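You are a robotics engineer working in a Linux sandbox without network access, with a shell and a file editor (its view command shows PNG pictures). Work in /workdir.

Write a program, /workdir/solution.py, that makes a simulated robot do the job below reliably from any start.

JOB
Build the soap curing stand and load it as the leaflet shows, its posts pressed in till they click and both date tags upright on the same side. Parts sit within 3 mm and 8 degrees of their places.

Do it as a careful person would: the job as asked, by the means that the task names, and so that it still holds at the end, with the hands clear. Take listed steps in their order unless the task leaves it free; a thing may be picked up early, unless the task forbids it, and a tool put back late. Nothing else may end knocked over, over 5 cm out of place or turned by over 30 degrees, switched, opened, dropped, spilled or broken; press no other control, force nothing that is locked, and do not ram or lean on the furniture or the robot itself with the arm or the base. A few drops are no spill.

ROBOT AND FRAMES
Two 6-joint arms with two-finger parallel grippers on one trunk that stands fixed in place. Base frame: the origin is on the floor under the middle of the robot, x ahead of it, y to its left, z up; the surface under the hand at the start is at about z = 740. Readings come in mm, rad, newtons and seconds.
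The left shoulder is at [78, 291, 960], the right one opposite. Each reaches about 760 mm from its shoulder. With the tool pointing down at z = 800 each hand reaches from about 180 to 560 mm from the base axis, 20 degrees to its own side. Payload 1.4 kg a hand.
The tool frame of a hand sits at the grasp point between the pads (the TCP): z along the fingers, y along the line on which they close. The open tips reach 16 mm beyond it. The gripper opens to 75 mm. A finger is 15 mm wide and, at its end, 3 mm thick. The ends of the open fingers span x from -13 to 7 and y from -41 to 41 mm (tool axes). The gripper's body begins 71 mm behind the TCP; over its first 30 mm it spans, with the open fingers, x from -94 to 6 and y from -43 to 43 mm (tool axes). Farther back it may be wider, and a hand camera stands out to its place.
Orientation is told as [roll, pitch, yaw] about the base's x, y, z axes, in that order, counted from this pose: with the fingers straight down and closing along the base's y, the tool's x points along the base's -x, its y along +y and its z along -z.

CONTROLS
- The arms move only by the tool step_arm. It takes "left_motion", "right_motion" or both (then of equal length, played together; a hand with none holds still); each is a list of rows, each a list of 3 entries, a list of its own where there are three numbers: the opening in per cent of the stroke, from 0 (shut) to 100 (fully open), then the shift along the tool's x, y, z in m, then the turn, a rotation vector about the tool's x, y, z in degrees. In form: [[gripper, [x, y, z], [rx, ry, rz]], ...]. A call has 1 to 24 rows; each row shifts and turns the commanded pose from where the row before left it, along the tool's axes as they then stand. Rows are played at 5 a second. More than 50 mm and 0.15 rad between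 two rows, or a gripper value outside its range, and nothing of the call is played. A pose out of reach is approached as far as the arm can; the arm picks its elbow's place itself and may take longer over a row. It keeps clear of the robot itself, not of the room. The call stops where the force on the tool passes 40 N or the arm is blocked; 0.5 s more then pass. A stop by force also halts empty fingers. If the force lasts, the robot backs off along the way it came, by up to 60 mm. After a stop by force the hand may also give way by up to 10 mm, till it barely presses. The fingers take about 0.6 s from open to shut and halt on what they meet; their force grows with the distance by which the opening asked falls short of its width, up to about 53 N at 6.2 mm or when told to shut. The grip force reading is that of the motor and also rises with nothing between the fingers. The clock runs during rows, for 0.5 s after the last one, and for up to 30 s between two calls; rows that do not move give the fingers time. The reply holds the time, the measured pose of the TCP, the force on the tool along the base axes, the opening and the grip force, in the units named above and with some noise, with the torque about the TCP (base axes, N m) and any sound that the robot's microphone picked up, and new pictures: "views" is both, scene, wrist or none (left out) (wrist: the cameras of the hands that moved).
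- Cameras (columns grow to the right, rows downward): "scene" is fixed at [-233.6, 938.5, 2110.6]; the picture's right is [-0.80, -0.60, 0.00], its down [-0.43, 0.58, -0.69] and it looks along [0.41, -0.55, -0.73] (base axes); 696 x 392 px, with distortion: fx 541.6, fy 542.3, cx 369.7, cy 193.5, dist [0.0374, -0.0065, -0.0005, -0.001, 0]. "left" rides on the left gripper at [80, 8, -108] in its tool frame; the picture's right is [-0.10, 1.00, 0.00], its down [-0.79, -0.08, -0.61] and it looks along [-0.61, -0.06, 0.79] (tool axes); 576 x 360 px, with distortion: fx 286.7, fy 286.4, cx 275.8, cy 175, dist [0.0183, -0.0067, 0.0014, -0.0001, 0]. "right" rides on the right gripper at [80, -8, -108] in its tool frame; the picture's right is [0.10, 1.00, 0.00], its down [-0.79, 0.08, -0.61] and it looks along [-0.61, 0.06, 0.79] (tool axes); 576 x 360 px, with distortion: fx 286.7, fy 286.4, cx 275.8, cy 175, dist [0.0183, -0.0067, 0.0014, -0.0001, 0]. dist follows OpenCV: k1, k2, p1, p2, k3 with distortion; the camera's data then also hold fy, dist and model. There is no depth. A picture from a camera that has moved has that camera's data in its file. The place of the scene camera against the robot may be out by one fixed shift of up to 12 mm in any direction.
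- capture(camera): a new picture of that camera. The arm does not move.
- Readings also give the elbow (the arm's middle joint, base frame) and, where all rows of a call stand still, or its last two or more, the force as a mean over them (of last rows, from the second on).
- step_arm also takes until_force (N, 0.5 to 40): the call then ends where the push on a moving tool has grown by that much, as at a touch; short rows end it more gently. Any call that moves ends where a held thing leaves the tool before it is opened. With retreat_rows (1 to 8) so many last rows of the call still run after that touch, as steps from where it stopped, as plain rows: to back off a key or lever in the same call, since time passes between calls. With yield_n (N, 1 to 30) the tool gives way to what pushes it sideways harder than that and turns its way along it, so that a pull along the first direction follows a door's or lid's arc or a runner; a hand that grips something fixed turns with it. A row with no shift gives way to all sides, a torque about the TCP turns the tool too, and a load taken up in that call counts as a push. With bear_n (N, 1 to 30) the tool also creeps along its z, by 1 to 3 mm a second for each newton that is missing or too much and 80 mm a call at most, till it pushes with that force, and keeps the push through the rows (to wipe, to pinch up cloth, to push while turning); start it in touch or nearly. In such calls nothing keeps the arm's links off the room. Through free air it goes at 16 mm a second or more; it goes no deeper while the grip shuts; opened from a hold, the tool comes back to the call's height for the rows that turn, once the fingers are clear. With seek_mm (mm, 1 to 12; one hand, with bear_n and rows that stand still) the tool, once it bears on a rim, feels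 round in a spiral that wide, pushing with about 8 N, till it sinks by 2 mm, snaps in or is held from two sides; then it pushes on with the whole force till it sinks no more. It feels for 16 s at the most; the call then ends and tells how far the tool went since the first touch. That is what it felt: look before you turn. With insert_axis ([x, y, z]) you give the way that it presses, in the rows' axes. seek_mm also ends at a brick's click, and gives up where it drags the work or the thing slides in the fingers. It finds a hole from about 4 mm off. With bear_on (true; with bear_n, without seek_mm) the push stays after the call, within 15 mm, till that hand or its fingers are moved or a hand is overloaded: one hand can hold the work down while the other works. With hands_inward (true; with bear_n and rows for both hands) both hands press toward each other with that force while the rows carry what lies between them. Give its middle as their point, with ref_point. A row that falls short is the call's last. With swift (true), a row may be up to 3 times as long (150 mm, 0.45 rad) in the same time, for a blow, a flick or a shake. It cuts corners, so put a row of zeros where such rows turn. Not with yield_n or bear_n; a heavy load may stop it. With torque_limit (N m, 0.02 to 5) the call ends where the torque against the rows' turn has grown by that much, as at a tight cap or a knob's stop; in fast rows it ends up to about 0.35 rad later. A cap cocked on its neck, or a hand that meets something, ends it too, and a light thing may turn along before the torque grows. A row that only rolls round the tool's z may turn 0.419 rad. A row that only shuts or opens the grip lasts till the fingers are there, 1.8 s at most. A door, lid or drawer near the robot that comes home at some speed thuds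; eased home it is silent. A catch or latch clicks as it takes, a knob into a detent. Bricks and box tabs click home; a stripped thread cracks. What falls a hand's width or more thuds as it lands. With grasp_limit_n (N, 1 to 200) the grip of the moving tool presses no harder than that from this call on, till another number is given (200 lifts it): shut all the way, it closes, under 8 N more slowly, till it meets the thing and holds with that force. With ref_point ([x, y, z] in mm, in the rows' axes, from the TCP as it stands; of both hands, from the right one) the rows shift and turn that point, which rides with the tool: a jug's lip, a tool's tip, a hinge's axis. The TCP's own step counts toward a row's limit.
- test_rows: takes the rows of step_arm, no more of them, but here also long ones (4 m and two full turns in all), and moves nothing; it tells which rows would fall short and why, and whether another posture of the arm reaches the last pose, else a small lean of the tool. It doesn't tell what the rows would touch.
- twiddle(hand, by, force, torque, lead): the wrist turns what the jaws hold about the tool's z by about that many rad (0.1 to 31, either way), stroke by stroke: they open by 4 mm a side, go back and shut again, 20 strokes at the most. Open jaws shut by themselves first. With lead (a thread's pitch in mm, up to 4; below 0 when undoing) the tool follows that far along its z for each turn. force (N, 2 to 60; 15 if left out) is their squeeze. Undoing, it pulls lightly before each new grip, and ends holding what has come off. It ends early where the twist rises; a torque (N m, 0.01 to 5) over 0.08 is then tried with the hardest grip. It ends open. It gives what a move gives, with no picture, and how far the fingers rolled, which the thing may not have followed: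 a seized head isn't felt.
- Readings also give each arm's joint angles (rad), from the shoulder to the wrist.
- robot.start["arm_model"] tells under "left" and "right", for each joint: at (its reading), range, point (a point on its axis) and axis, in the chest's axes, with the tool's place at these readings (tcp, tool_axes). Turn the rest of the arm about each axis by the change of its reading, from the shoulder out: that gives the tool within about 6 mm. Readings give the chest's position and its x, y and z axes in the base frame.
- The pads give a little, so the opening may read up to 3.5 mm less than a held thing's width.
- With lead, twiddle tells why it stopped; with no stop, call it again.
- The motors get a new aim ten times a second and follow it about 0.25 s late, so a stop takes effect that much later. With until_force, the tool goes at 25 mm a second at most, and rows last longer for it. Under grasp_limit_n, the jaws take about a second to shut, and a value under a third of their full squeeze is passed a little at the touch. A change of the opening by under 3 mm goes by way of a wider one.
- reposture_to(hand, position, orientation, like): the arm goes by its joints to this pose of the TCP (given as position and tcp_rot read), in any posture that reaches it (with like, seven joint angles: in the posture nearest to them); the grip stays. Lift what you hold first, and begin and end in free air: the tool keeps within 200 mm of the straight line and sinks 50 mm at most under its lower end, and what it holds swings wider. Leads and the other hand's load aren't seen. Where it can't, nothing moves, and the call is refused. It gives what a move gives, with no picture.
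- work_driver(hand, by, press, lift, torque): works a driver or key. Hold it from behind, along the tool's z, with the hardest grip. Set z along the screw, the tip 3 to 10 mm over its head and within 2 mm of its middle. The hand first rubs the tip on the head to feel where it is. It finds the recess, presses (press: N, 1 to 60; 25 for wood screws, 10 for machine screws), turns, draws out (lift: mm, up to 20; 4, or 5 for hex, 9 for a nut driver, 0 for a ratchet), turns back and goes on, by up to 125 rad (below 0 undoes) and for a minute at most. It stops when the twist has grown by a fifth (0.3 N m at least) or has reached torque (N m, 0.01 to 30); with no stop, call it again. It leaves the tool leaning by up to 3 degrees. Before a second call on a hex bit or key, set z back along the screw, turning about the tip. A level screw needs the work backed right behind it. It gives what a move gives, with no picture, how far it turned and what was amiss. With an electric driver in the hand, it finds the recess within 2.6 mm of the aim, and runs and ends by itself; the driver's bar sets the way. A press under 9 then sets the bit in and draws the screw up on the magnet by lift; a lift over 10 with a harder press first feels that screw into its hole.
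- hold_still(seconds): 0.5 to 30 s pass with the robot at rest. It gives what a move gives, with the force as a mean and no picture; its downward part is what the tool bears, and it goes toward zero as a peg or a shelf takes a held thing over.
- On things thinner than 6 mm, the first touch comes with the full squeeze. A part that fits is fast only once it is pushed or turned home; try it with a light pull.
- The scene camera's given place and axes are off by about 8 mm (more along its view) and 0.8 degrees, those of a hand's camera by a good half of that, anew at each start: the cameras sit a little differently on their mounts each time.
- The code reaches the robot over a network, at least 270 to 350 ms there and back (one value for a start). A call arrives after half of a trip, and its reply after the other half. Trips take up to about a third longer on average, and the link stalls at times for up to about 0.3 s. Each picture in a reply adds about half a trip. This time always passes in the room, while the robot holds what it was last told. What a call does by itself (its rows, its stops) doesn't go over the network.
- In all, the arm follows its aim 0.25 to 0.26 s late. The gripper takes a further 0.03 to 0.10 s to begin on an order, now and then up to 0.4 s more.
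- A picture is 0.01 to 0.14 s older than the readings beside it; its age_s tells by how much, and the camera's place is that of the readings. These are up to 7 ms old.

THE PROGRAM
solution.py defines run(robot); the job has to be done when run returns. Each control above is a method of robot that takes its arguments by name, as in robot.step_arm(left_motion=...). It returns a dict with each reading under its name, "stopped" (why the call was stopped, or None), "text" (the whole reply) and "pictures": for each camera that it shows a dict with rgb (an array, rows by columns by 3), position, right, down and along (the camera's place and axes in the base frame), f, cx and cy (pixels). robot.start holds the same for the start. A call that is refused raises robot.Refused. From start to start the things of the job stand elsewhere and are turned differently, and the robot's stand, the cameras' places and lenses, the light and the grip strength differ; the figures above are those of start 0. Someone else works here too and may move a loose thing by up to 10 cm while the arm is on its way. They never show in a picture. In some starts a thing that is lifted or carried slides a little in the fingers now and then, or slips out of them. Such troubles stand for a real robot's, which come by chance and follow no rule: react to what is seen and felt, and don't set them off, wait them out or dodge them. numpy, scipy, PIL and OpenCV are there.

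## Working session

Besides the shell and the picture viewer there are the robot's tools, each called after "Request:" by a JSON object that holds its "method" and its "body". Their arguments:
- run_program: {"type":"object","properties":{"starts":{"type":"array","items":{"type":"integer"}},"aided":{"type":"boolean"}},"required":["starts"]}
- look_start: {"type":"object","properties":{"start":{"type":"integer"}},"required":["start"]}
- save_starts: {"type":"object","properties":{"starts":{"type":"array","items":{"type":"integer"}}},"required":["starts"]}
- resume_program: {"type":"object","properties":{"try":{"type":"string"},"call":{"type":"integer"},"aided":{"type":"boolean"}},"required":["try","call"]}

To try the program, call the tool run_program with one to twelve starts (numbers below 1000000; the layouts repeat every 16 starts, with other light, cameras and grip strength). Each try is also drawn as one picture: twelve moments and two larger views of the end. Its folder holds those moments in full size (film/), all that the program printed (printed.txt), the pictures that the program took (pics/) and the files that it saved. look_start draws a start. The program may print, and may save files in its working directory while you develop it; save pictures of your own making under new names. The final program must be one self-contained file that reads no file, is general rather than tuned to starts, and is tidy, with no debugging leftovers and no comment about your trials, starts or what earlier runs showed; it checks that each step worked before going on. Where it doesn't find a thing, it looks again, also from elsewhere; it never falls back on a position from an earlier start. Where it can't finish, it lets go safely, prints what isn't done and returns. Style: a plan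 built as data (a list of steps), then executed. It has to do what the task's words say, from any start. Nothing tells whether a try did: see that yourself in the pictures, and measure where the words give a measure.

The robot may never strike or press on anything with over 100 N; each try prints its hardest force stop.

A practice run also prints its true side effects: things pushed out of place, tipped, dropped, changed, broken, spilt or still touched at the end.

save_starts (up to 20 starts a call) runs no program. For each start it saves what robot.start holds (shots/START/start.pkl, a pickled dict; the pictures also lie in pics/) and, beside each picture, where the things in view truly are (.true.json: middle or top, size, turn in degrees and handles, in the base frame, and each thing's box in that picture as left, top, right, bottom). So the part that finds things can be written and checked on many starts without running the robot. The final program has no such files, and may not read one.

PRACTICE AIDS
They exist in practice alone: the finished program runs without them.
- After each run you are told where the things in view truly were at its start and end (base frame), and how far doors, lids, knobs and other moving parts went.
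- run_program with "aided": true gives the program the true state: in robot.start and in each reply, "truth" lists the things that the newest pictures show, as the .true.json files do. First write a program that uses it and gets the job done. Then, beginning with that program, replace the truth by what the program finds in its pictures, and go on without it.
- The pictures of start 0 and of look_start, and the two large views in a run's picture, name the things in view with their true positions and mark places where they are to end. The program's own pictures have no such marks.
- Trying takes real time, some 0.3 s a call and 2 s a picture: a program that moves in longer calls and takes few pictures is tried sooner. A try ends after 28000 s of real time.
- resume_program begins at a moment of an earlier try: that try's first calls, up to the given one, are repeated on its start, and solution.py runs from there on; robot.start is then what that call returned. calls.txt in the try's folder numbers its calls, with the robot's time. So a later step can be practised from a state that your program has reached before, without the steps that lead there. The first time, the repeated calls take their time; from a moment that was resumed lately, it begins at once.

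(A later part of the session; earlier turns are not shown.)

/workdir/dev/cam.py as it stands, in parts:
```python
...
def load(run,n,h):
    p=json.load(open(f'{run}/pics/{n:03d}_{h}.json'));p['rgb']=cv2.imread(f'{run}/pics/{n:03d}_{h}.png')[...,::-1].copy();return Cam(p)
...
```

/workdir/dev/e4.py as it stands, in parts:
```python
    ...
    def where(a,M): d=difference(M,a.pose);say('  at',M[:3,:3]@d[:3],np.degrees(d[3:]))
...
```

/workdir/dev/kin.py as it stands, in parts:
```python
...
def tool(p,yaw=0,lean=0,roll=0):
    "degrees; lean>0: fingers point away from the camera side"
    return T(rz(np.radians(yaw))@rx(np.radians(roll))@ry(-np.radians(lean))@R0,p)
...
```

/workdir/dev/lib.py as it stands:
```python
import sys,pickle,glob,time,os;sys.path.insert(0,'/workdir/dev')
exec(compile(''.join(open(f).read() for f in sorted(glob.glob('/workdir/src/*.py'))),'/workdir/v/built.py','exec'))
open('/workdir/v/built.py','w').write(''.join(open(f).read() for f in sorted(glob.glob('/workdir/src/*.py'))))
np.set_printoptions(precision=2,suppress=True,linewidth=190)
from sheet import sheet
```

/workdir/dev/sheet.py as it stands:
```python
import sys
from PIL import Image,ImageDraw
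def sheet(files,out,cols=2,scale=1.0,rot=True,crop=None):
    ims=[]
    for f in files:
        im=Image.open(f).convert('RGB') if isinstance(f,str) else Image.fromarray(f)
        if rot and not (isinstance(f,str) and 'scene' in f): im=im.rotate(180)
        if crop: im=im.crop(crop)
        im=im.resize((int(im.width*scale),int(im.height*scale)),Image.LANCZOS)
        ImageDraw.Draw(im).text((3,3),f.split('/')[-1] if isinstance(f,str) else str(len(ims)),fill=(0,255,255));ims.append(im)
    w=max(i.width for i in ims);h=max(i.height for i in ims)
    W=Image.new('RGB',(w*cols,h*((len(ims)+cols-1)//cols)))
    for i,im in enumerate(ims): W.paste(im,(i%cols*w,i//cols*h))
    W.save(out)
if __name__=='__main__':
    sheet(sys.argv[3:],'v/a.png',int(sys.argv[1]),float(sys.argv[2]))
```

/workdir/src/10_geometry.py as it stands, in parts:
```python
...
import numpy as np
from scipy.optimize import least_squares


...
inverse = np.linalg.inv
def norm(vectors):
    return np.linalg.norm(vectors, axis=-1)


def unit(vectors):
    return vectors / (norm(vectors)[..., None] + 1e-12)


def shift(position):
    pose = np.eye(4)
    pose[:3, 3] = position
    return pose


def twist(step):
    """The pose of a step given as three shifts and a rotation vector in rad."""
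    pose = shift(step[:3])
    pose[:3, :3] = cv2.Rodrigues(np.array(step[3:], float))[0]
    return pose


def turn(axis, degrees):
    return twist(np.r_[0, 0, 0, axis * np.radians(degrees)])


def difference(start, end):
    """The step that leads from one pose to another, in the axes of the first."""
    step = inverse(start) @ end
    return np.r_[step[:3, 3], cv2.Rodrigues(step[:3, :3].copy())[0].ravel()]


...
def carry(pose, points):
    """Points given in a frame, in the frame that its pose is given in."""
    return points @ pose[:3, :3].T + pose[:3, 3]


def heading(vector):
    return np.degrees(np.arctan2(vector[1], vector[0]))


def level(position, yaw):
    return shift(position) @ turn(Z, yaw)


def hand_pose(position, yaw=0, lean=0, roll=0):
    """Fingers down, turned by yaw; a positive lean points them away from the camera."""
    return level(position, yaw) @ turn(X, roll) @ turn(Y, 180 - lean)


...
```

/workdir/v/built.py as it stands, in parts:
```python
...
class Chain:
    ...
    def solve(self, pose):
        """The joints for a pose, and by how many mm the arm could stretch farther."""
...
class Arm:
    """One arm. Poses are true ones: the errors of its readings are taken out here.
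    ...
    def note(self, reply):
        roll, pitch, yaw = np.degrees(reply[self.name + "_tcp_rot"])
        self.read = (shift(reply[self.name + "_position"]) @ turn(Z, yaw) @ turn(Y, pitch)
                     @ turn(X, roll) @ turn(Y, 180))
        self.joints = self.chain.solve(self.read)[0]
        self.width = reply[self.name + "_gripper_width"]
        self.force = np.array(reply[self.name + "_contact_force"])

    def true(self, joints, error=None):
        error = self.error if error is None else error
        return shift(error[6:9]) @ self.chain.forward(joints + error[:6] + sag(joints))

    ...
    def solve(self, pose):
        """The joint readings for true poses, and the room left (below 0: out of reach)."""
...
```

View /workdir/v/a.png

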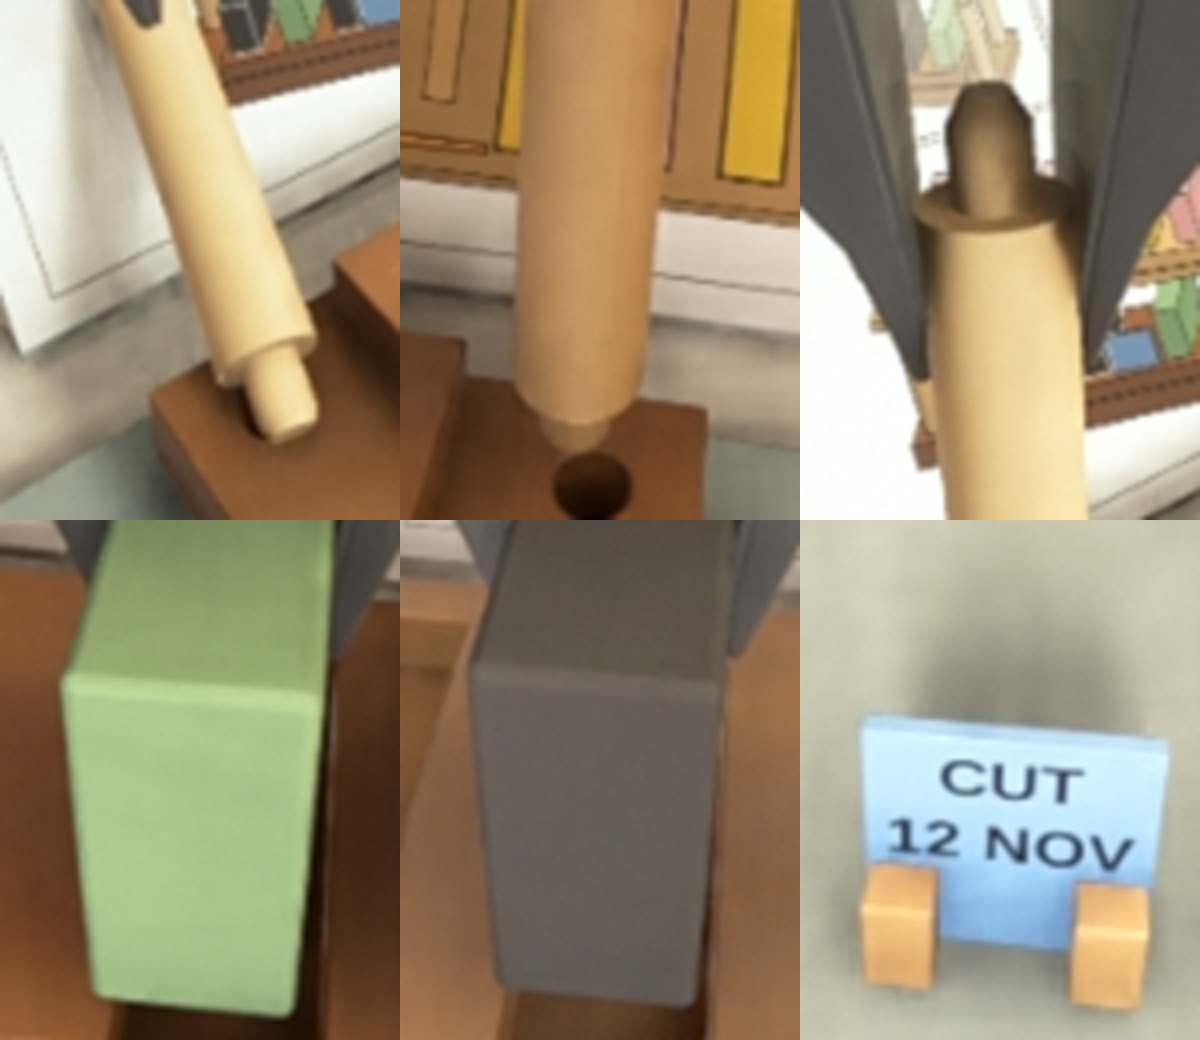

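```bash
cd /workdir; python - <<'E'
s=open('src/10_geometry.py').read().replace("from scipy.optimize import least_squares\n","")
open('src/10_geometry.py','w').write(s)
E
cat > src/25_shapes.py <<'E'
# -------------------------------------------------------------------------------- shapes
# An edge sample is a row of a point, the normals of its two faces and a kind.

OUTLINE, RIM = 0, 1
Shape = namedtuple("Shape", "edges boxes rounding")
TABLE_Z, MAT_Z = 740.0, 746.0
POCKETS_Y = (121.1, 78.6, 36.05, -36.05, -78.6, -121.1)
HOLES = {"back left": (34, 162.1), "back right": (34, -162.1),
         "front left": (-34, 162.1), "front right": (-34, -162.1)}
SLOT_X, POCKET_DEPTH, SLOT_DEPTH = -36.1, 12.0, 12.0
TRAY_TOP = {"base": 30.0, "deck": 20.0}
PLATE_TOP = {"base": 18.0, "deck": 8.0}
SOAP_HALF, TAG_HALF = np.array([35.0, 11.0, 25.0]), np.array([1.5, 20.0, 20.0])
POST_BODY, POST_PEG = 82.0, 12.0


def edge(start, end, face, other, kind, spacing):
    start, end = np.array(start, float), np.array(end, float)
    length = norm(end - start)
    count = max(1, int(length / spacing))
    margin = min(1.0 / length, 0.5)
    along = margin + (np.arange(count) + 0.5) / count * (1 - 2 * margin)
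    return np.c_[start + (end - start) * along[:, None], np.tile(np.r_[face, other, kind], (count, 1))]


def box_edges(centre, half, spacing):
    found = []
    for k, a, b in itertools.product(range(3), (-1, 1), (-1, 1)):
        along, face, other = np.eye(3)[k], a * np.eye(3)[k - 1], b * np.eye(3)[k - 2]
        middle = centre + (face + other) * half
        found.append(edge(middle - along * half, middle + along * half, face, other, OUTLINE, spacing))
    return np.vstack(found)


def recess_edges(centre, half, spacing):
    return np.vstack([edge(centre + (out - along) * half, centre + (out + along) * half, Z, -out, RIM, spacing)
                      for out, along in ((X, Y), (-X, Y), (Y, X), (-Y, X))])


def spokes(count):
    angle = np.arange(count) * 2 * np.pi / count
    return np.c_[np.cos(angle), np.sin(angle), np.zeros(count)]


def tray_shape(name):
    plate, top = PLATE_TOP[name], TRAY_TOP[name]
    boxes = [(plate / 2 * Z, np.array([50, 178, plate / 2])), (top / 2 * Z, np.array([46, 141, top / 2]))]
    edges = [box_edges(centre, half, 8) for centre, half in boxes]
    edges += [recess_edges(np.array([0, y, top]), np.array([36.3, 12.3, 0]), 5.5) for y in POCKETS_Y]
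    edges.append(recess_edges(np.array([SLOT_X, 0, top]), np.array([2.1, 21, 0]), 4))
    for x, y in HOLES.values():
        out = spokes(12)
        edges.append(np.c_[[x, y, plate] + out * (6.0 if name == "deck" else 5.4),
                           np.tile(Z, (12, 1)), -out, np.full(12, RIM)])
    if name == "deck":
        boxes.append((39 * Z, np.array([25.0, 5.0, 19.0])))
    return Shape(np.vstack(edges), boxes, 0.0)


def block_shape(half, rounding, spacing):
    return Shape(box_edges(np.zeros(3), half - rounding, spacing), [(np.zeros(3), half)], rounding)


def post_shape():
    """A post about its middle: chamfered peg below, pointed peg above."""
    end = POST_BODY / 2
    parts = [[(0, -end - POST_PEG), (3.6, -end - POST_PEG), (5, -end - POST_PEG + 2), (5, -end)],
             [(0, -end), (9, -end), (9, end), (0, end)],
             [(5, end), (5, end + 7), (2.8, end + POST_PEG), (0, end + POST_PEG)]]
    edges = []
    for part, out in itertools.product(parts, spokes(16)):
        sides = [carry(turn(Z, half), out) for half in (-11.25, 11.25)]
        before = None
        for (r0, z0), (r1, z1) in zip(part, part[1:]):
            face, *facets = (unit(radial * (z1 - z0) - Z * (r1 - r0)) for radial in [out] + sides)
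            if z1 > z0:
                edges.append(edge(out * r0 + Z * z0, out * r1 + Z * z1, *facets, OUTLINE, 3))
            if before is not None:
                edges.append(np.r_[out * r0 + Z * z0, before, face, OUTLINE][None])
            before = face
    boxes = [(np.zeros(3), np.array([8.0, 8.0, end])), (np.zeros(3), np.array([4.0, 4.0, end + POST_PEG]))]
    return Shape(np.vstack(edges), boxes, 0.0)


SHAPES = {"base": tray_shape("base"), "deck": tray_shape("deck"), "post": post_shape(),
          "soap": block_shape(SOAP_HALF, 1.2, 3.5), "tag": block_shape(TAG_HALF, 0.3, 2.5)}


def finger_points(opening):
    """Points on the outlines of both fingers, in the tool frame."""
    points = []
    for z, thickness in ((16, 2.5), (6, 3.5), (-4, 5), (-15, 6.7), (-27, 12), (-40, 18), (-53, 24), (-71, 24)):
        far = -7 - (16 - z)
        for x in np.linspace(7.5, far, 2 + int((16 - z) / 17)):
            points += [(x, side * (opening / 2 + out), z) for side in (-1, 1) for out in (0, thickness)]
    return np.array(points)


class Thing:
    """A part of the job: its kind (a key of SHAPES), colour and last known pose."""

    def __init__(self, kind, colour, pose):
        self.kind, self.colour, self.pose = kind, colour, pose
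        self.shape = SHAPES[kind]
        self.seat = None

    @property
    def position(self):
        return self.pose[:3, 3]

    @property
    def name(self):
        return self.kind if self.colour == "wood" or self.kind == "base" else f"{self.colour} {self.kind}"


E
cat > src/30_picture.py <<'E'
# ------------------------------------------------------------------------------ pictures

def camera_pose(shot):
    left, _, right = np.linalg.svd(np.array([shot["right"], shot["down"], shot["along"]]).T)
    pose = shift(shot["position"])
    pose[:3, :3] = left @ right
    return pose


class Picture:
    """A picture of a hand camera, with the pose that it was taken from."""

    def __init__(self, shot, arm):
        self.arm, self.width = arm, arm.width
        self.joints = arm.chain.solve(camera_pose(shot) @ inverse(arm.mount))[0]
        self.rgb = cv2.GaussianBlur(np.asarray(shot["rgb"], np.uint8), (0, 0), 0.6)
        self.focal = np.array([shot["f"], shot.get("fy", shot["f"])])
        self.centre = np.array([shot["cx"], shot["cy"]])
        self.dist = np.array(shot.get("dist", np.zeros(5)), float)
        self.size = np.array(self.rgb.shape[1::-1])
        self.update()

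    def update(self):
        """Works out the camera's pose, and which pixels the hand covers."""
        self.tool = self.arm.true(self.joints)
        self.pose = self.tool @ self.arm.eye
        self.hand = np.zeros(self.rgb.shape[:2], np.uint8)
        fingers = finger_points(self.width + 0.01)
        body = np.array(list(itertools.product((7, -94), (-62, 62), (-66, -100))), float)
        for part in (fingers[fingers[:, 1] > 0], fingers[fingers[:, 1] < 0], body):
            pixels = self.project(carry(self.tool, part))
            cv2.fillConvexPoly(self.hand, cv2.convexHull(pixels.round().astype(np.int32)), 1)
        self.hand = cv2.dilate(self.hand, np.ones((9, 9), np.uint8))

    def local(self, points):
        return (points - self.pose[:3, 3]) @ self.pose[:3, :3]

    def project(self, points):
        local = self.local(points)
        x, y = np.moveaxis(local[..., :2] / np.maximum(local[..., 2:], 1), -1, 0).clip(-4, 4)
        k1, k2, p1, p2 = self.dist[:4]
        r2 = np.minimum(x * x + y * y, 2)
        radial = 1 + k1 * r2 + k2 * r2 * r2
        return self.centre + self.focal * np.stack([x * radial + 2 * p1 * x * y + p2 * (r2 + 2 * x * x),
                                                    y * radial + p1 * (r2 + 2 * y * y) + 2 * p2 * x * y], -1)

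    def sees(self, points, pixels):
        """Which points lie in the picture and not behind the hand."""
        inside = np.all((pixels > 2) & (pixels < self.size - 3), -1) & (self.local(points)[..., 2] > 20)
        whole = np.where(inside[..., None], pixels, 0).round().astype(int)
        in_tool = (points - self.tool[:3, 3]) @ self.tool[:3, :3]
        between = (abs(in_tool[..., 1]) < self.width / 2 + 2) & (self.width > 14) & (in_tool[..., 2] > -60)
        return inside & ((self.hand[whole[..., 1], whole[..., 0]] == 0) | (in_tool[..., 0] > 9) | between)

    def colours(self, pixels):
        """The colours at a two-dimensional array of pixels."""
        pixels = pixels.astype(np.float32)
        return cv2.remap(self.rgb, pixels[..., 0], pixels[..., 1], cv2.INTER_LINEAR,
                         borderMode=cv2.BORDER_REPLICATE).astype(np.float32)


def hidden(eye, points, boxes, inset=0.3):
    """Which points have one of the boxes between them and the eye."""
    found = np.zeros(len(points), bool)
    way = eye - points + 1e-9
    for centre, half in boxes:
        low, high = (centre - half + inset - points) / way, (centre + half - inset - points) / way
        enter, leave = np.minimum(low, high).max(1), np.maximum(low, high).min(1)
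        found |= (leave > np.maximum(enter, 0)) & (enter < 1)
    return found


def visible_edges(picture, thing, pose, others=()):
    """Points on the edges that the picture shows of a thing, their outward normals and kinds."""
    edges, boxes, rounding = thing.shape
    eye = carry(inverse(pose), picture.pose[:3, 3])
    way = eye - edges[:, :3]
    front, back = (way * edges[:, 3:6]).sum(1) > 0, (way * edges[:, 6:9]).sum(1) > 0
    edges = edges[np.where(edges[:, 9] == RIM, front, front != back)]
    points, kinds = edges[:, :3], edges[:, 9]
    normals = unit(np.cross(np.cross(edges[:, 3:6], edges[:, 6:9]), points - eye))
    outward = edges[:, 6:9] + edges[:, 3:6] * (kinds == OUTLINE)[:, None]
    normals *= np.sign((normals * outward).sum(1))[:, None]
    points = points + rounding * normals
    keep = np.ones(len(points), bool)
    if thing.kind in TRAY_TOP:
        keep = ~hidden(eye, points, boxes) & ((kinds == RIM) | ~hidden(2 * points - eye, points, boxes))
    points, normals, kinds = carry(pose, points[keep]), normals[keep] @ pose[:3, :3].T, kinds[keep]
    keep = picture.sees(points, picture.project(points))
    for other in others:
        back = inverse(other.pose)
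        keep &= ~hidden(carry(back, picture.pose[:3, 3]), carry(back, points), other.shape.boxes)
    return points[keep], normals[keep], kinds[keep]


def likeness(rgb, thing, kinds):
    """A measure that is higher on the thing's side of each kind of edge."""
    red, blue = np.log(rgb[..., 0] + 10), np.log(rgb[..., 2] + 10)
    return red - blue * (kinds == OUTLINE)[:, None]


def match_edges(picture, thing, points, normals, kinds, reach):
    """How far outward each edge lies from where it is expected (pixels), and how clear it is."""
    across = unit((normals @ picture.pose[:3, :3])[:, :2])
    steps = np.arange(-reach - 1, reach + 1.01, 0.5)
    line = picture.project(points)[:, None] + across[:, None] * steps[:, None]
    along = across[:, None, ::-1] * [1.3, -1.3]
    rgb = sum(picture.colours(line + k * along) for k in (-1, 0, 1)) / 3
    like = likeness(rgb, thing, kinds)
    drop = like[:, :-4] - like[:, 4:]
    slope = norm(rgb[:, 2:] - rgb[:, :-2])
    peak = (slope[:, 1:-1] >= slope[:, :-2]) & (slope[:, 1:-1] > slope[:, 2:])
    merit = peak * np.sqrt(drop.clip(0, 0.5)) * np.exp(-0.8 * (steps[2:-2] / reach) ** 2)
    best, rows = merit.argmax(1), np.arange(len(points))
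    before, top, after = (slope[rows, best + k] for k in range(3))
    offset = steps[best + 2] + 0.25 * (before - after) / np.minimum(before - 2 * top + after, -1e-6)
    clear = np.clip((drop[rows, best] - 0.02) / 0.1, 0, 1) * (merit.max(1) > 0)
    return offset.clip(-reach, reach), clear


Fit = namedtuple("Fit", "pose support samples information")


def moved(pose, step):
    """A pose shifted and turned about its own origin, both along the base frame's axes."""
    return shift(pose[:3, 3] + step[:3]) @ twist(np.r_[0, 0, 0, step[3:]]) @ shift(-pose[:3, 3]) @ pose


def step_between(start, end):
    return np.r_[end[:3, 3] - start[:3, 3], cv2.Rodrigues(end[:3, :3] @ start[:3, :3].T)[0].ravel()]


def spread(along, degrees, axes=np.eye(3)):
    """The information matrix of a pose known to so many mm and degrees along the given axes."""
    sigma = np.r_[np.broadcast_to(along, 3), np.radians(np.broadcast_to(degrees, 3))]
    both = np.kron(np.eye(2), axes)
    return both @ np.diag(sigma ** -2.0) @ both.T


def fit_edges(pictures, thing, start, prior, reaches, others=(), expected=None):
    """Moves the thing's model from start onto its edges in the pictures.

    prior holds it to the expected pose. support counts the edge samples that then agree.
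    """
    pose, expected = start, start if expected is None else expected
    for reach in reaches:
        rows, offsets, weights = [np.zeros((0, 6))], [[]], [[]]
        for picture in pictures:
            points, normals, kinds = visible_edges(picture, thing, pose, others)
            if len(points):
                offset, clear = match_edges(picture, thing, points, normals, kinds, reach)
                scale = picture.focal[0] / picture.local(points)[:, 2] / norm((normals @ picture.pose[:3, :3])[:, :2])
                rows.append(np.c_[normals, np.cross(points - pose[:3, 3], normals)] * scale[:, None])
                offsets.append(offset)
                weights.append(clear)
        rows, offsets, weights = np.vstack(rows), np.concatenate(offsets), np.concatenate(weights)
        astray, step = step_between(expected, pose), np.zeros(6)
        for k in range(4):
            weighted = rows.T * (0.3 * weights / (1 + ((offsets - rows @ step) * (2 + k) / reach) ** 2))
            step = np.linalg.solve(weighted @ rows + prior, weighted @ offsets - prior @ astray)
        pose = moved(pose, step)
    agreed = weights * np.exp(-0.5 * ((offsets - rows @ step) / max(0.6, 0.25 * reach)) ** 2)
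    return Fit(pose, agreed.sum(), len(agreed), weighted @ rows)


def share(fit):
    return fit.support / max(fit.samples, 12)


E
cat > src/40_trays.py <<'E'
# ----------------------------------------------------- the trays, and calibration by them

def floor_plan(corner, size, cell, height):
    """A level grid of points; rows run along x and columns along y."""
    xs, ys = (corner[k] + cell * np.arange(int(size[k] / cell)) for k in (0, 1))
    return np.stack(np.meshgrid(xs, ys, [height], indexing="ij"), -1)[:, :, 0]


def patch(half, yaw, cell, size):
    """A turned rectangle as a filter kernel for such a grid."""
    points = floor_plan((-size * cell, -size * cell), [(2 * size + 1.5) * cell] * 2, cell, 0)
    local = abs(points @ turn(Z, yaw)[:3, :2])
    return np.clip((np.array(half[:2]) - local) / cell + 0.5, 0, 1).prod(-1).astype(np.float32)


def spot_trays(picture):
    """Finds base and deck as long wooden patches and fits them. The darker one is the base."""
    cell = 5.0
    grid = floor_plan((200, -650), (560, 1100), cell, MAT_Z + 20)
    pixels = picture.project(grid)
    rgb, seen = picture.colours(pixels) + 10, picture.sees(grid, pixels).astype(np.float32)
    warmth = np.log(rgb[..., 0] / rgb[..., 2])
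    wooden = np.tanh((warmth - np.percentile(warmth[seen > 0], 20) - 0.35) * 6).astype(np.float32) * seen
    yaws, scores = np.arange(-24, 25, 4), []
    for yaw in yaws:
        inner, outer = patch((46, 172), yaw, cell, 44), patch((76, 210), yaw, cell, 44)
        ring = outer - patch((60, 190), yaw, cell, 44)
        scores.append(cv2.filter2D(wooden, -1, inner / inner.sum() - ring / ring.sum(), borderType=0))
    best, best_yaw, found = np.max(scores, 0), np.argmax(scores, 0), []
    for _ in range(4):
        cell_at = np.unravel_index(best.argmax(), best.shape)
        guess = level(np.r_[grid[cell_at][:2], MAT_Z], yaws[best_yaw[cell_at]])
        inside = np.all(abs(carry(inverse(guess), grid)[..., :2]) < (45, 170), -1) & (seen > 0)
        best[np.all(abs(carry(inverse(guess), grid)[..., :2]) < (80, 200), -1)] = -9
        for kind in TRAY_TOP:
            thing = Thing(kind, "wood", guess)
            fit = max((fit_edges([picture], thing, guess @ shift((x, y, 0)), spread(30, 5), (12, 9, 6, 4, 3, 2))
                       for x in (-7, 7) for y in (-24, -8, 8, 24)), key=lambda fit: fit.support)
            thing.pose = fit.pose
            if share(fit) > 0.55 and fit.support > 120 and inside.any():
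                found.append((thing, fit.support, np.median(rgb[inside][:, 1])))
    pairs = [(base, deck) for base, deck in itertools.permutations(found, 2)
             if (base[0].kind, deck[0].kind) == ("base", "deck") and base[2] < 0.8 * deck[2]]
    if not pairs:
        return None
    base, deck = max(pairs, key=lambda pair: pair[0][1] + pair[1][1])
    return base[0], deck[0]


def sight_trays(picture, trays):
    """Fits the trays in a picture whose camera may point several degrees off."""
    logs = np.log(picture.rgb.astype(np.float32) + 10)
    maps = []
    for channel in (logs[..., 0] - logs[..., 2], logs[..., 0]):
        right, down = (cv2.Sobel(channel, -1, k, 1 - k) / 4 for k in (1, 0))
        for cos, sin, _ in spokes(12).tolist():
            fall = (-(right * cos + down * sin) - abs(right * sin - down * cos) - 0.02).clip(0, 0.12)
            maps.append(cv2.GaussianBlur(cv2.dilate(fall, np.ones((5, 5))), (0, 0), 1.5)[::2, ::2])
    maps = np.pad(np.array(maps), ((0, 0), (60, 60), (60, 60)))
    samples = [visible_edges(picture, tray, tray.pose) for tray in trays]
    points, normals, kinds = (np.concatenate(part)[::3] for part in zip(*samples))
    camera, steps, tried = picture.pose, np.arange(-4, 5, 1), []
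    for right, down, roll in itertools.product(range(-48, 49, 16), range(-48, 49, 16), range(-6, 7, 2)):
        picture.pose = camera @ twist(np.r_[0, 0, 0, np.array([down, right]) / picture.focal, np.radians(roll)])
        across = normals @ picture.pose[:3, :3]
        layer = (np.round(np.arctan2(across[:, 1], across[:, 0]) * 6 / np.pi) % 12 + 12 * kinds).astype(int)
        at = (picture.project(points) / 2).round().clip(-50, picture.size // 2 + 50).astype(int) + 60
        votes = maps[layer[:, None, None], at[:, 1, None, None] + steps[:, None], at[:, 0, None, None] + steps].sum(0)
        row, column = np.unravel_index(votes.argmax(), votes.shape)
        rest = np.array([steps[row], -steps[column]]) * 2 / picture.focal
        tried.append((votes.max(), picture.pose @ twist(np.r_[0, 0, 0, rest, 0])))
    picture.pose = camera
    starts = [camera @ inverse(pose) for _, pose in sorted(tried, key=lambda trial: -trial[0])[:4]]
    return [max((fit_edges([picture], tray, start @ tray.pose, spread(15, 2), (10, 7, 5, 3, 2, 2))
                 for start in starts), key=lambda fit: fit.support) for tray in trays]


Sighting = namedtuple("Sighting", "picture tray in_camera weight")
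ERROR_SIGMA = np.r_[np.radians([0.3, 0.3, 0.3, 4, 4, 4]), 30, 30, 30, 5, 5, 5, np.radians([0.5] * 3)]


def sighting(picture, tray, fit):
    """A tray's pose as one camera saw it, weighted in the tray's own axes."""
    axes = np.kron(np.eye(2), fit.pose[:3, :3])
    variance = inverse(axes.T @ fit.information @ axes + spread(50, 10)) + inverse(spread(0.6, 0.15))
    return Sighting(picture, tray, inverse(picture.pose) @ fit.pose, np.linalg.cholesky(inverse(variance)).T)


def calibrate(arms, trays, sightings):
    """Fits the arms' errors and the trays' places so that all sightings agree."""
    def apply(values):
        for k, arm in enumerate(arms):
            arm.error = values[15 * k:15 * k + 15]
        for tray, (x, y, yaw) in zip(trays, values[30:].reshape(-1, 3)):
            tray.pose = level((x, y, MAT_Z), yaw)

    def misfit(seen):
        arm = seen.picture.arm
        return seen.weight @ difference(seen.tray.pose, arm.true(seen.picture.joints) @ arm.eye @ seen.in_camera)

    def belief(arm):
        """The errors are small, and nearly cancel at the TCP in front of the shoulder."""
        ahead = hand_pose(arm.chain.shoulder + (340, 0, -60))
        astray = arm.true(arm.chain.solve(ahead)[0])[:3, 3] - ahead[:3, 3]
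        return np.r_[arm.error / ERROR_SIGMA, astray / (1.5, 3, 1.5)]

    def residuals(values):
        apply(values)
        return np.concatenate([misfit(seen) for seen in sightings] + [belief(arm) for arm in arms])

    values = np.r_[arms[0].error, arms[1].error,
                   np.ravel([(*tray.position[:2], heading(tray.pose[:3, 0])) for tray in trays])]
    probes = np.diag(np.r_[ERROR_SIGMA, ERROR_SIGMA, np.ones(3 * len(trays))] * 1e-3)
    for k in range(6):
        now = residuals(values)
        if k % 3 == 0:
            slopes = np.array([residuals(values + probe) - now for probe in probes]).T
        weights = np.ones(len(now))
        sizes = norm(now[:6 * len(sightings)].reshape(-1, 6))
        weights[:6 * len(sightings)] = np.repeat(1 / (1 + (sizes / max(4, 2 * np.median(sizes))) ** 2), 6)
        values = values - probes @ np.linalg.solve(slopes.T * weights @ slopes, slopes.T * weights @ now)
    apply(values)
    return np.array([norm(misfit(seen)) for seen in sightings])


def face_slot(tray, pictures):
    """Turns the tray's frame round if the pictures show its slot on the other side."""
    darkness = []
    for side in (1, -1):
        lines = np.array([[(side * (SLOT_X + x), y, TRAY_TOP[tray.kind]) for y in range(-16, 17, 4)]
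                          for x in (-6, -1, 0, 1, 6)], float)
        ratios = []
        for picture in pictures:
            points = carry(tray.pose, lines)
            pixels = picture.project(points)
            if picture.sees(points, pixels).all():
                light = np.median(picture.colours(pixels)[..., 0], 1) + 5
                ratios.append(light[1:4].min() / light[[0, 4]].min())
        darkness.append(np.median(ratios) if ratios else 0.9)
    if darkness[1] < darkness[0]:
        tray.pose = tray.pose @ turn(Z, 180)
    return darkness


E
cat >> dev/lib.py <<'E'
def arms_of(st):
    class R: start=st
    return {h:Arm(R,h,k) for h,k in (('left',1),('right',-1))}
def overlay(p,things,k=2,im=None,others=()):
    if im is None: im=cv2.resize(p.rgb,None,fx=k,fy=k,interpolation=cv2.INTER_CUBIC)
    for t in things:
        pts=visible_edges(p,t,t.pose,others)[0]
        for u in p.project(pts): cv2.circle(im,tuple(int(v) for v in np.round((u+.5)*k-.5)),1 if k>2 else 0,(0,255,255),-1)
    return im
def handline(p,im,k=2):
    m=cv2.resize(p.hand,None,fx=k,fy=k);cs,_=cv2.findContours(m,cv2.RETR_LIST,cv2.CHAIN_APPROX_NONE);cv2.drawContours(im,cs,-1,(255,0,255),1);return im
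E
cat > dev/a6.py <<'E'
from lib import *
E=pickle.load(open('v/err.pkl','rb'))
for s in (0,7,11,14):
    st,log=pickle.load(open(f'runs/005_start{s}/log.pkl','rb'));A=arms_of(st);S=[];trays=None;t=time.time();PP=[]
    for h in ('right','left'):
        for l in [l for l in log if h in l[3]['pictures']][:7]:
            A[h].note(l[3]);p=Picture(l[3]['pictures'][h],A[h]);PP.append(p)
            if trays is None:
                trays=spot_trays(p);print('spot',time.time()-t,[(x.position,heading(x.pose[:3,0])) for x in trays])
            F=sight_trays(p,trays);S+=[sighting(p,x,f) for x,f in zip(trays,F) if share(f)>.55 and f.support>80]
            m=calibrate(list(A.values()),trays,S);print('%.2f/%.2f'%tuple(share(f) for f in F),end=' ')
    print('\n',s,time.time()-t,m.round(1),[(x.position,heading(x.pose[:3,0])) for x in trays])
    for p in PP: p.update()
    print([face_slot(x,PP) for x in trays])
    for h in A: d=A[h].error-E[s,h];print(np.degrees(d[:6]),d[6:12],np.degrees(d[12:]))
st,log=pickle.load(open('runs/006_start7/log.pkl','rb'));A=arms_of(st);ims=[]
for h in A: A[h].error=E[7,h]
for n in (7,70,111,261):
    h=list(log[n-1][2]['pictures'])[0];A[h].note(log[n-2][2]);p=Picture(log[n-1][2]['pictures'][h],A[h]);ims.append(handline(p,p.rgb.copy(),1))
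sheet(ims,'v/a.png',2,1)
E
python dev/a6.py
```

```text
spot 0.6442134380340576 [(array([528.32, -61.48, 738.22]), np.float64(2.399328641045322)), (array([388.11, -67.22, 741.05]), np.float64(2.382194549316071))]
0.95/0.94 0.94/0.94 0.88/0.88 0.97/0.94 0.96/0.95 0.91/0.94 0.96/0.92 0.95/0.94 0.93/0.86 0.93/0.81 0.94/0.93 0.91/0.89 0.71/0.98 0.92/0.84 
 0 4.421201944351196 [2.4 1.9 2.8 1.6 3.2 2.6 1.8 2.5 1.  1.7 3.4 4.  0.9 2.7 1.2 1.4 1.3 1.3 2.  1.3 1.9 1.  1.6 1.6 2.9 2.5 0.9 1.4] [(array([533.46, -72.99, 746.  ]), np.float64(-0.1730619559308516)), (array([393.4 , -72.54, 746.  ]), np.float64(-0.1351813726020403))]
[[np.float32(0.6351351), np.float32(1.0427351)], [np.float32(0.38297635), np.float32(1.0791323)]]
[ 0.15 -0.26  0.09 -0.01 -0.27  0.06] [-0.57  1.65 -1.64 -0.89  1.9   0.  ] [0.38 0.07 0.09]
[-0.17  0.17  0.36 -0.27 -0.69  0.14] [ 1.3  -0.88  4.23  1.73 -1.21 -0.35] [ 0.16 -0.15 -0.19]
spot 0.6149160861968994 [(array([ 485.78, -118.39,  752.63]), np.float64(-2.5208023554544603)), (array([ 345.43, -112.15,  754.98]), np.float64(-2.605009943826481))]
0.96/0.92 0.92/0.94 0.88/0.92 0.85/0.93 0.93/0.91 0.93/0.92 0.92/0.92 0.90/0.93 0.93/0.96 0.93/0.90 0.94/0.00 0.95/0.81 0.93/0.91 0.95/0.95 
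 7 4.266329050064087 [ 4.6  3.1  1.3  1.2  0.5  1.   1.5  2.   1.4  0.8  2.2  2.4  3.1  2.9  1.2  0.9  1.2  3.9  1.4  1.4  1.6  1.3  1.5 25.7 23.2] [(array([ 485.11, -122.46,  746.  ]), np.float64(-0.10975887110527903)), (array([ 344.79, -122.33,  746.  ]), np.float64(-0.14806461162440993))]
[[np.float32(0.61167943), np.float32(1.0545454)], [np.float32(0.4789549), np.float32(1.0568181)]]
[ 0.15 -0.26  0.26  0.06  0.14 -0.03] [ 1.06 -1.51 -0.57  0.43 -0.65 -1.37] [-0.02 -0.16 -0.08]
[-0.4  -0.27  0.69 -0.29 -0.41 -0.11] [ 2.24  0.9   4.08  1.57 -1.33  0.77] [ 0.2  -0.05 -0.16]
spot 0.6010453701019287 [(array([480.64, -18.01, 749.98]), np.float64(2.1573199299240122)), (array([340.21, -23.29, 747.91]), np.float64(2.05051124482638))]
0.93/0.94 0.88/0.90 0.83/0.89 0.88/0.90 0.83/0.92 0.95/0.93 0.81/0.83 0.95/0.95 0.96/0.86 0.87/0.95 0.91/0.88 0.91/0.98 0.96/0.90 0.83/0.96 
 11 4.3697192668914795 [1.8 1.3 2.3 1.  1.6 1.7 1.7 2.  3.3 2.1 2.5 1.7 1.4 1.3 1.  0.9 3.4 3.3 3.4 1.8 1.8 1.  1.3 1.2 3.5 2.8 1.3 1.5] [(array([484.69, -22.15, 746.  ]), np.float64(-0.08986731528019168)), (array([344.43, -22.19, 746.  ]), np.float64(-0.018616233603781965))]
[[np.float32(0.6164744), np.float32(1.0485554)], [np.float32(0.49282297), np.float32(1.1328671)]]
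[ 0.17  0.27  0.21 -0.33 -0.1   0.22] [-0.19  0.09  4.26  0.45 -1.88 -0.8 ] [-0.03  0.   -0.01]
[-0.03  0.41  0.44 -0.91 -0.54  0.05] [-0.92 -2.42  6.52  1.56 -1.07  0.66] [ 0.16 -0.13 -0.15]
spot 0.5864248275756836 [(array([500.29, -24.04, 746.33]), np.float64(-1.087339188868571)), (array([359.9 , -21.34, 743.89]), np.float64(-1.165246866036959))]
0.94/0.94 0.94/0.95 0.94/0.95 0.92/0.95 0.96/0.95 0.93/0.90 0.87/0.93 0.94/0.95 0.96/0.92 0.96/0.96 0.95/0.89 0.90/0.97 0.94/0.93 0.86/0.94 
 14 4.349981784820557 [1.2 1.5 2.2 1.4 2.4 1.5 2.1 2.2 2.4 1.3 3.2 2.5 1.3 1.  2.  1.  2.5 3.3 4.1 2.1 2.4 1.5 2.  1.4 4.3 3.4 1.5 1.7] [(array([484.07, -22.12, 746.  ]), np.float64(0.004603610402702133)), (array([343.93, -22.32, 746.  ]), np.float64(0.0720481041306114))]
[[np.float32(0.53892213), np.float32(1.0416667)], [np.float32(0.4311377), np.float32(1.1223356)]]
[-0.01  0.21  0.17 -0.15 -0.26  0.19] [ 0.07 -0.88  2.8  -0.03 -0.97 -1.63] [0.01 0.   0.02]
[ 0.08  0.38  0.12 -0.48 -0.49  0.09] [-0.83 -2.67  5.89  1.17 -1.87  1.29] [ 0.08 -0.08 -0.11]
```

View /workdir/v/a.png

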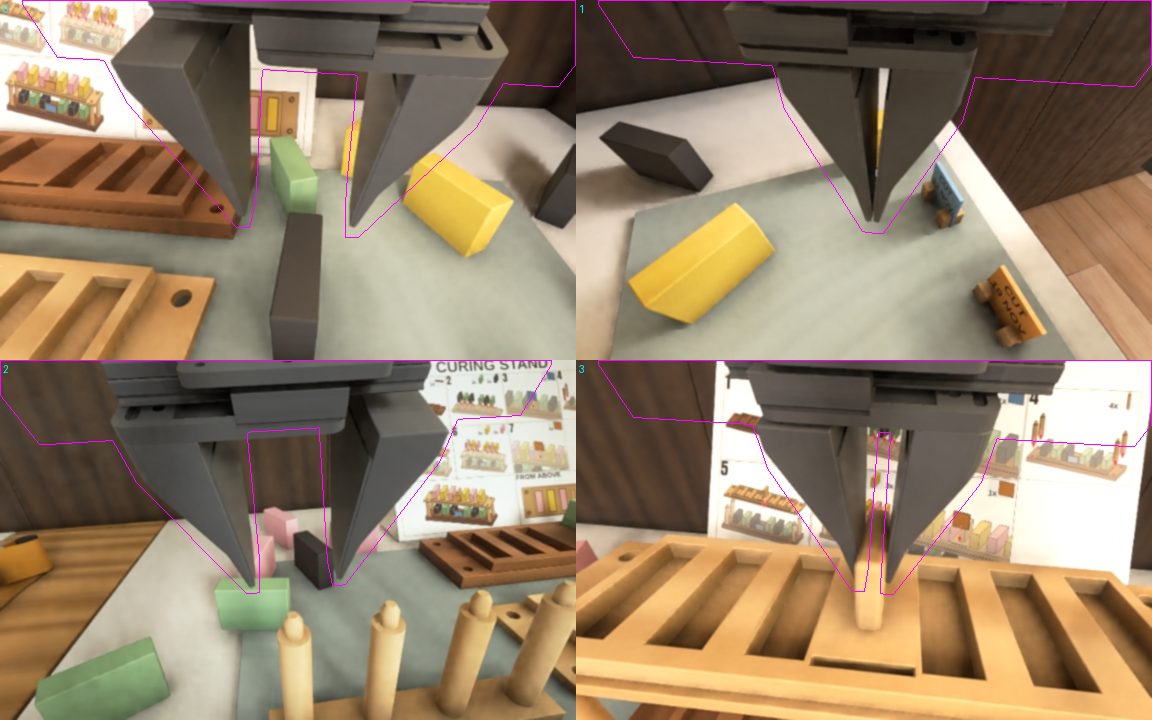

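```bash
cd /workdir; sed -i 's/(-62, 62), (-66, -100)/(-46, 46), (-66, -100)/' src/30_picture.py; cat > dev/a7.py <<'E'
from lib import *
E=pickle.load(open('v/err.pkl','rb'));ims=[]
ys=np.arange(-20,20,.1);zs=np.arange(-20,24,.1)
G=np.stack([0*ys[None]+7.5+0*zs[:,None],ys[None]+0*zs[:,None],zs[:,None]+0*ys[None]],-1)
for s in (0,7,11,14):
    st,log=pickle.load(open(f'runs/005_start{s}/log.pkl','rb'));A=arms_of(st)
    for h in ('right','left'):
        A[h].error=E[s,h];acc=[]
        for l in [l for l in log if h in l[3]['pictures']][:12]:
            A[h].note(l[3]);p=Picture(l[3]['pictures'][h],A[h]);g=np.log(p.rgb.astype(np.float32)+10)
            acc.append(np.sqrt((cv2.Sobel(g,-1,1,0)**2+cv2.Sobel(g,-1,0,1)**2).sum(2)).clip(0,2))
        m=np.mean(acc,0);uv=p.project(carry(p.tool,G)).astype(np.float32);o=cv2.remap(m,uv[...,0],uv[...,1],cv2.INTER_CUBIC)
        im=cv2.cvtColor((o*125).clip(0,255).astype(np.uint8),cv2.COLOR_GRAY2RGB);im[:,200]=(255,0,0);im[::100,::4]=(0,255,255);im[::4,::100]=(0,255,255);ims.append(im)
        r=[]
        for z in (-15,-5,5,12):
            row=o[int((z+20)*10)];w=int((16-z)*2+15);L=ys[:200-w][row[:200-w].argmax()];R=ys[200+w:][row[200+w:].argmax()];r+=[(R-L)/2,(R+L)/2]
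        col=o[330:,185:215].mean(1);print(s,h,A[h].width,np.array(r),zs[330+col.argmax()].round(1))
sheet(ims,'v/a.png',4,.7,rot=False)
E
python dev/a7.py
```

```text
0 right 0.0 [ 7.75 -0.05  8.85  3.05  5.3  -1.6   4.65  2.25] 13.0
0 left 0.1 [13.45 -5.75  5.75 -0.05  4.75 -1.05  4.35 -2.05] 13.0
7 right 0.0 [15.15  0.65 14.7   0.2   3.75 -0.05  3.15  0.55] 20.0
7 left 0.4 [ 7.8  -0.1   5.75 -0.05  3.75 -0.05  2.35 -0.05] 14.5
11 right 0.0 [10.3   2.5   7.4   1.6   8.3   4.5   8.95  6.55] 13.0
11 left 0.0 [19.45 -0.05  6.8   0.5   3.75 -0.05  9.45  7.05] 13.0
14 right 0.0 [ 7.75 -0.05  9.9   4.1   3.75 -0.05  2.35 -0.05] 13.7
14 left 0.0 [12.5   4.7  11.1   3.4   3.75 -0.05  8.45  6.05] 13.0
```

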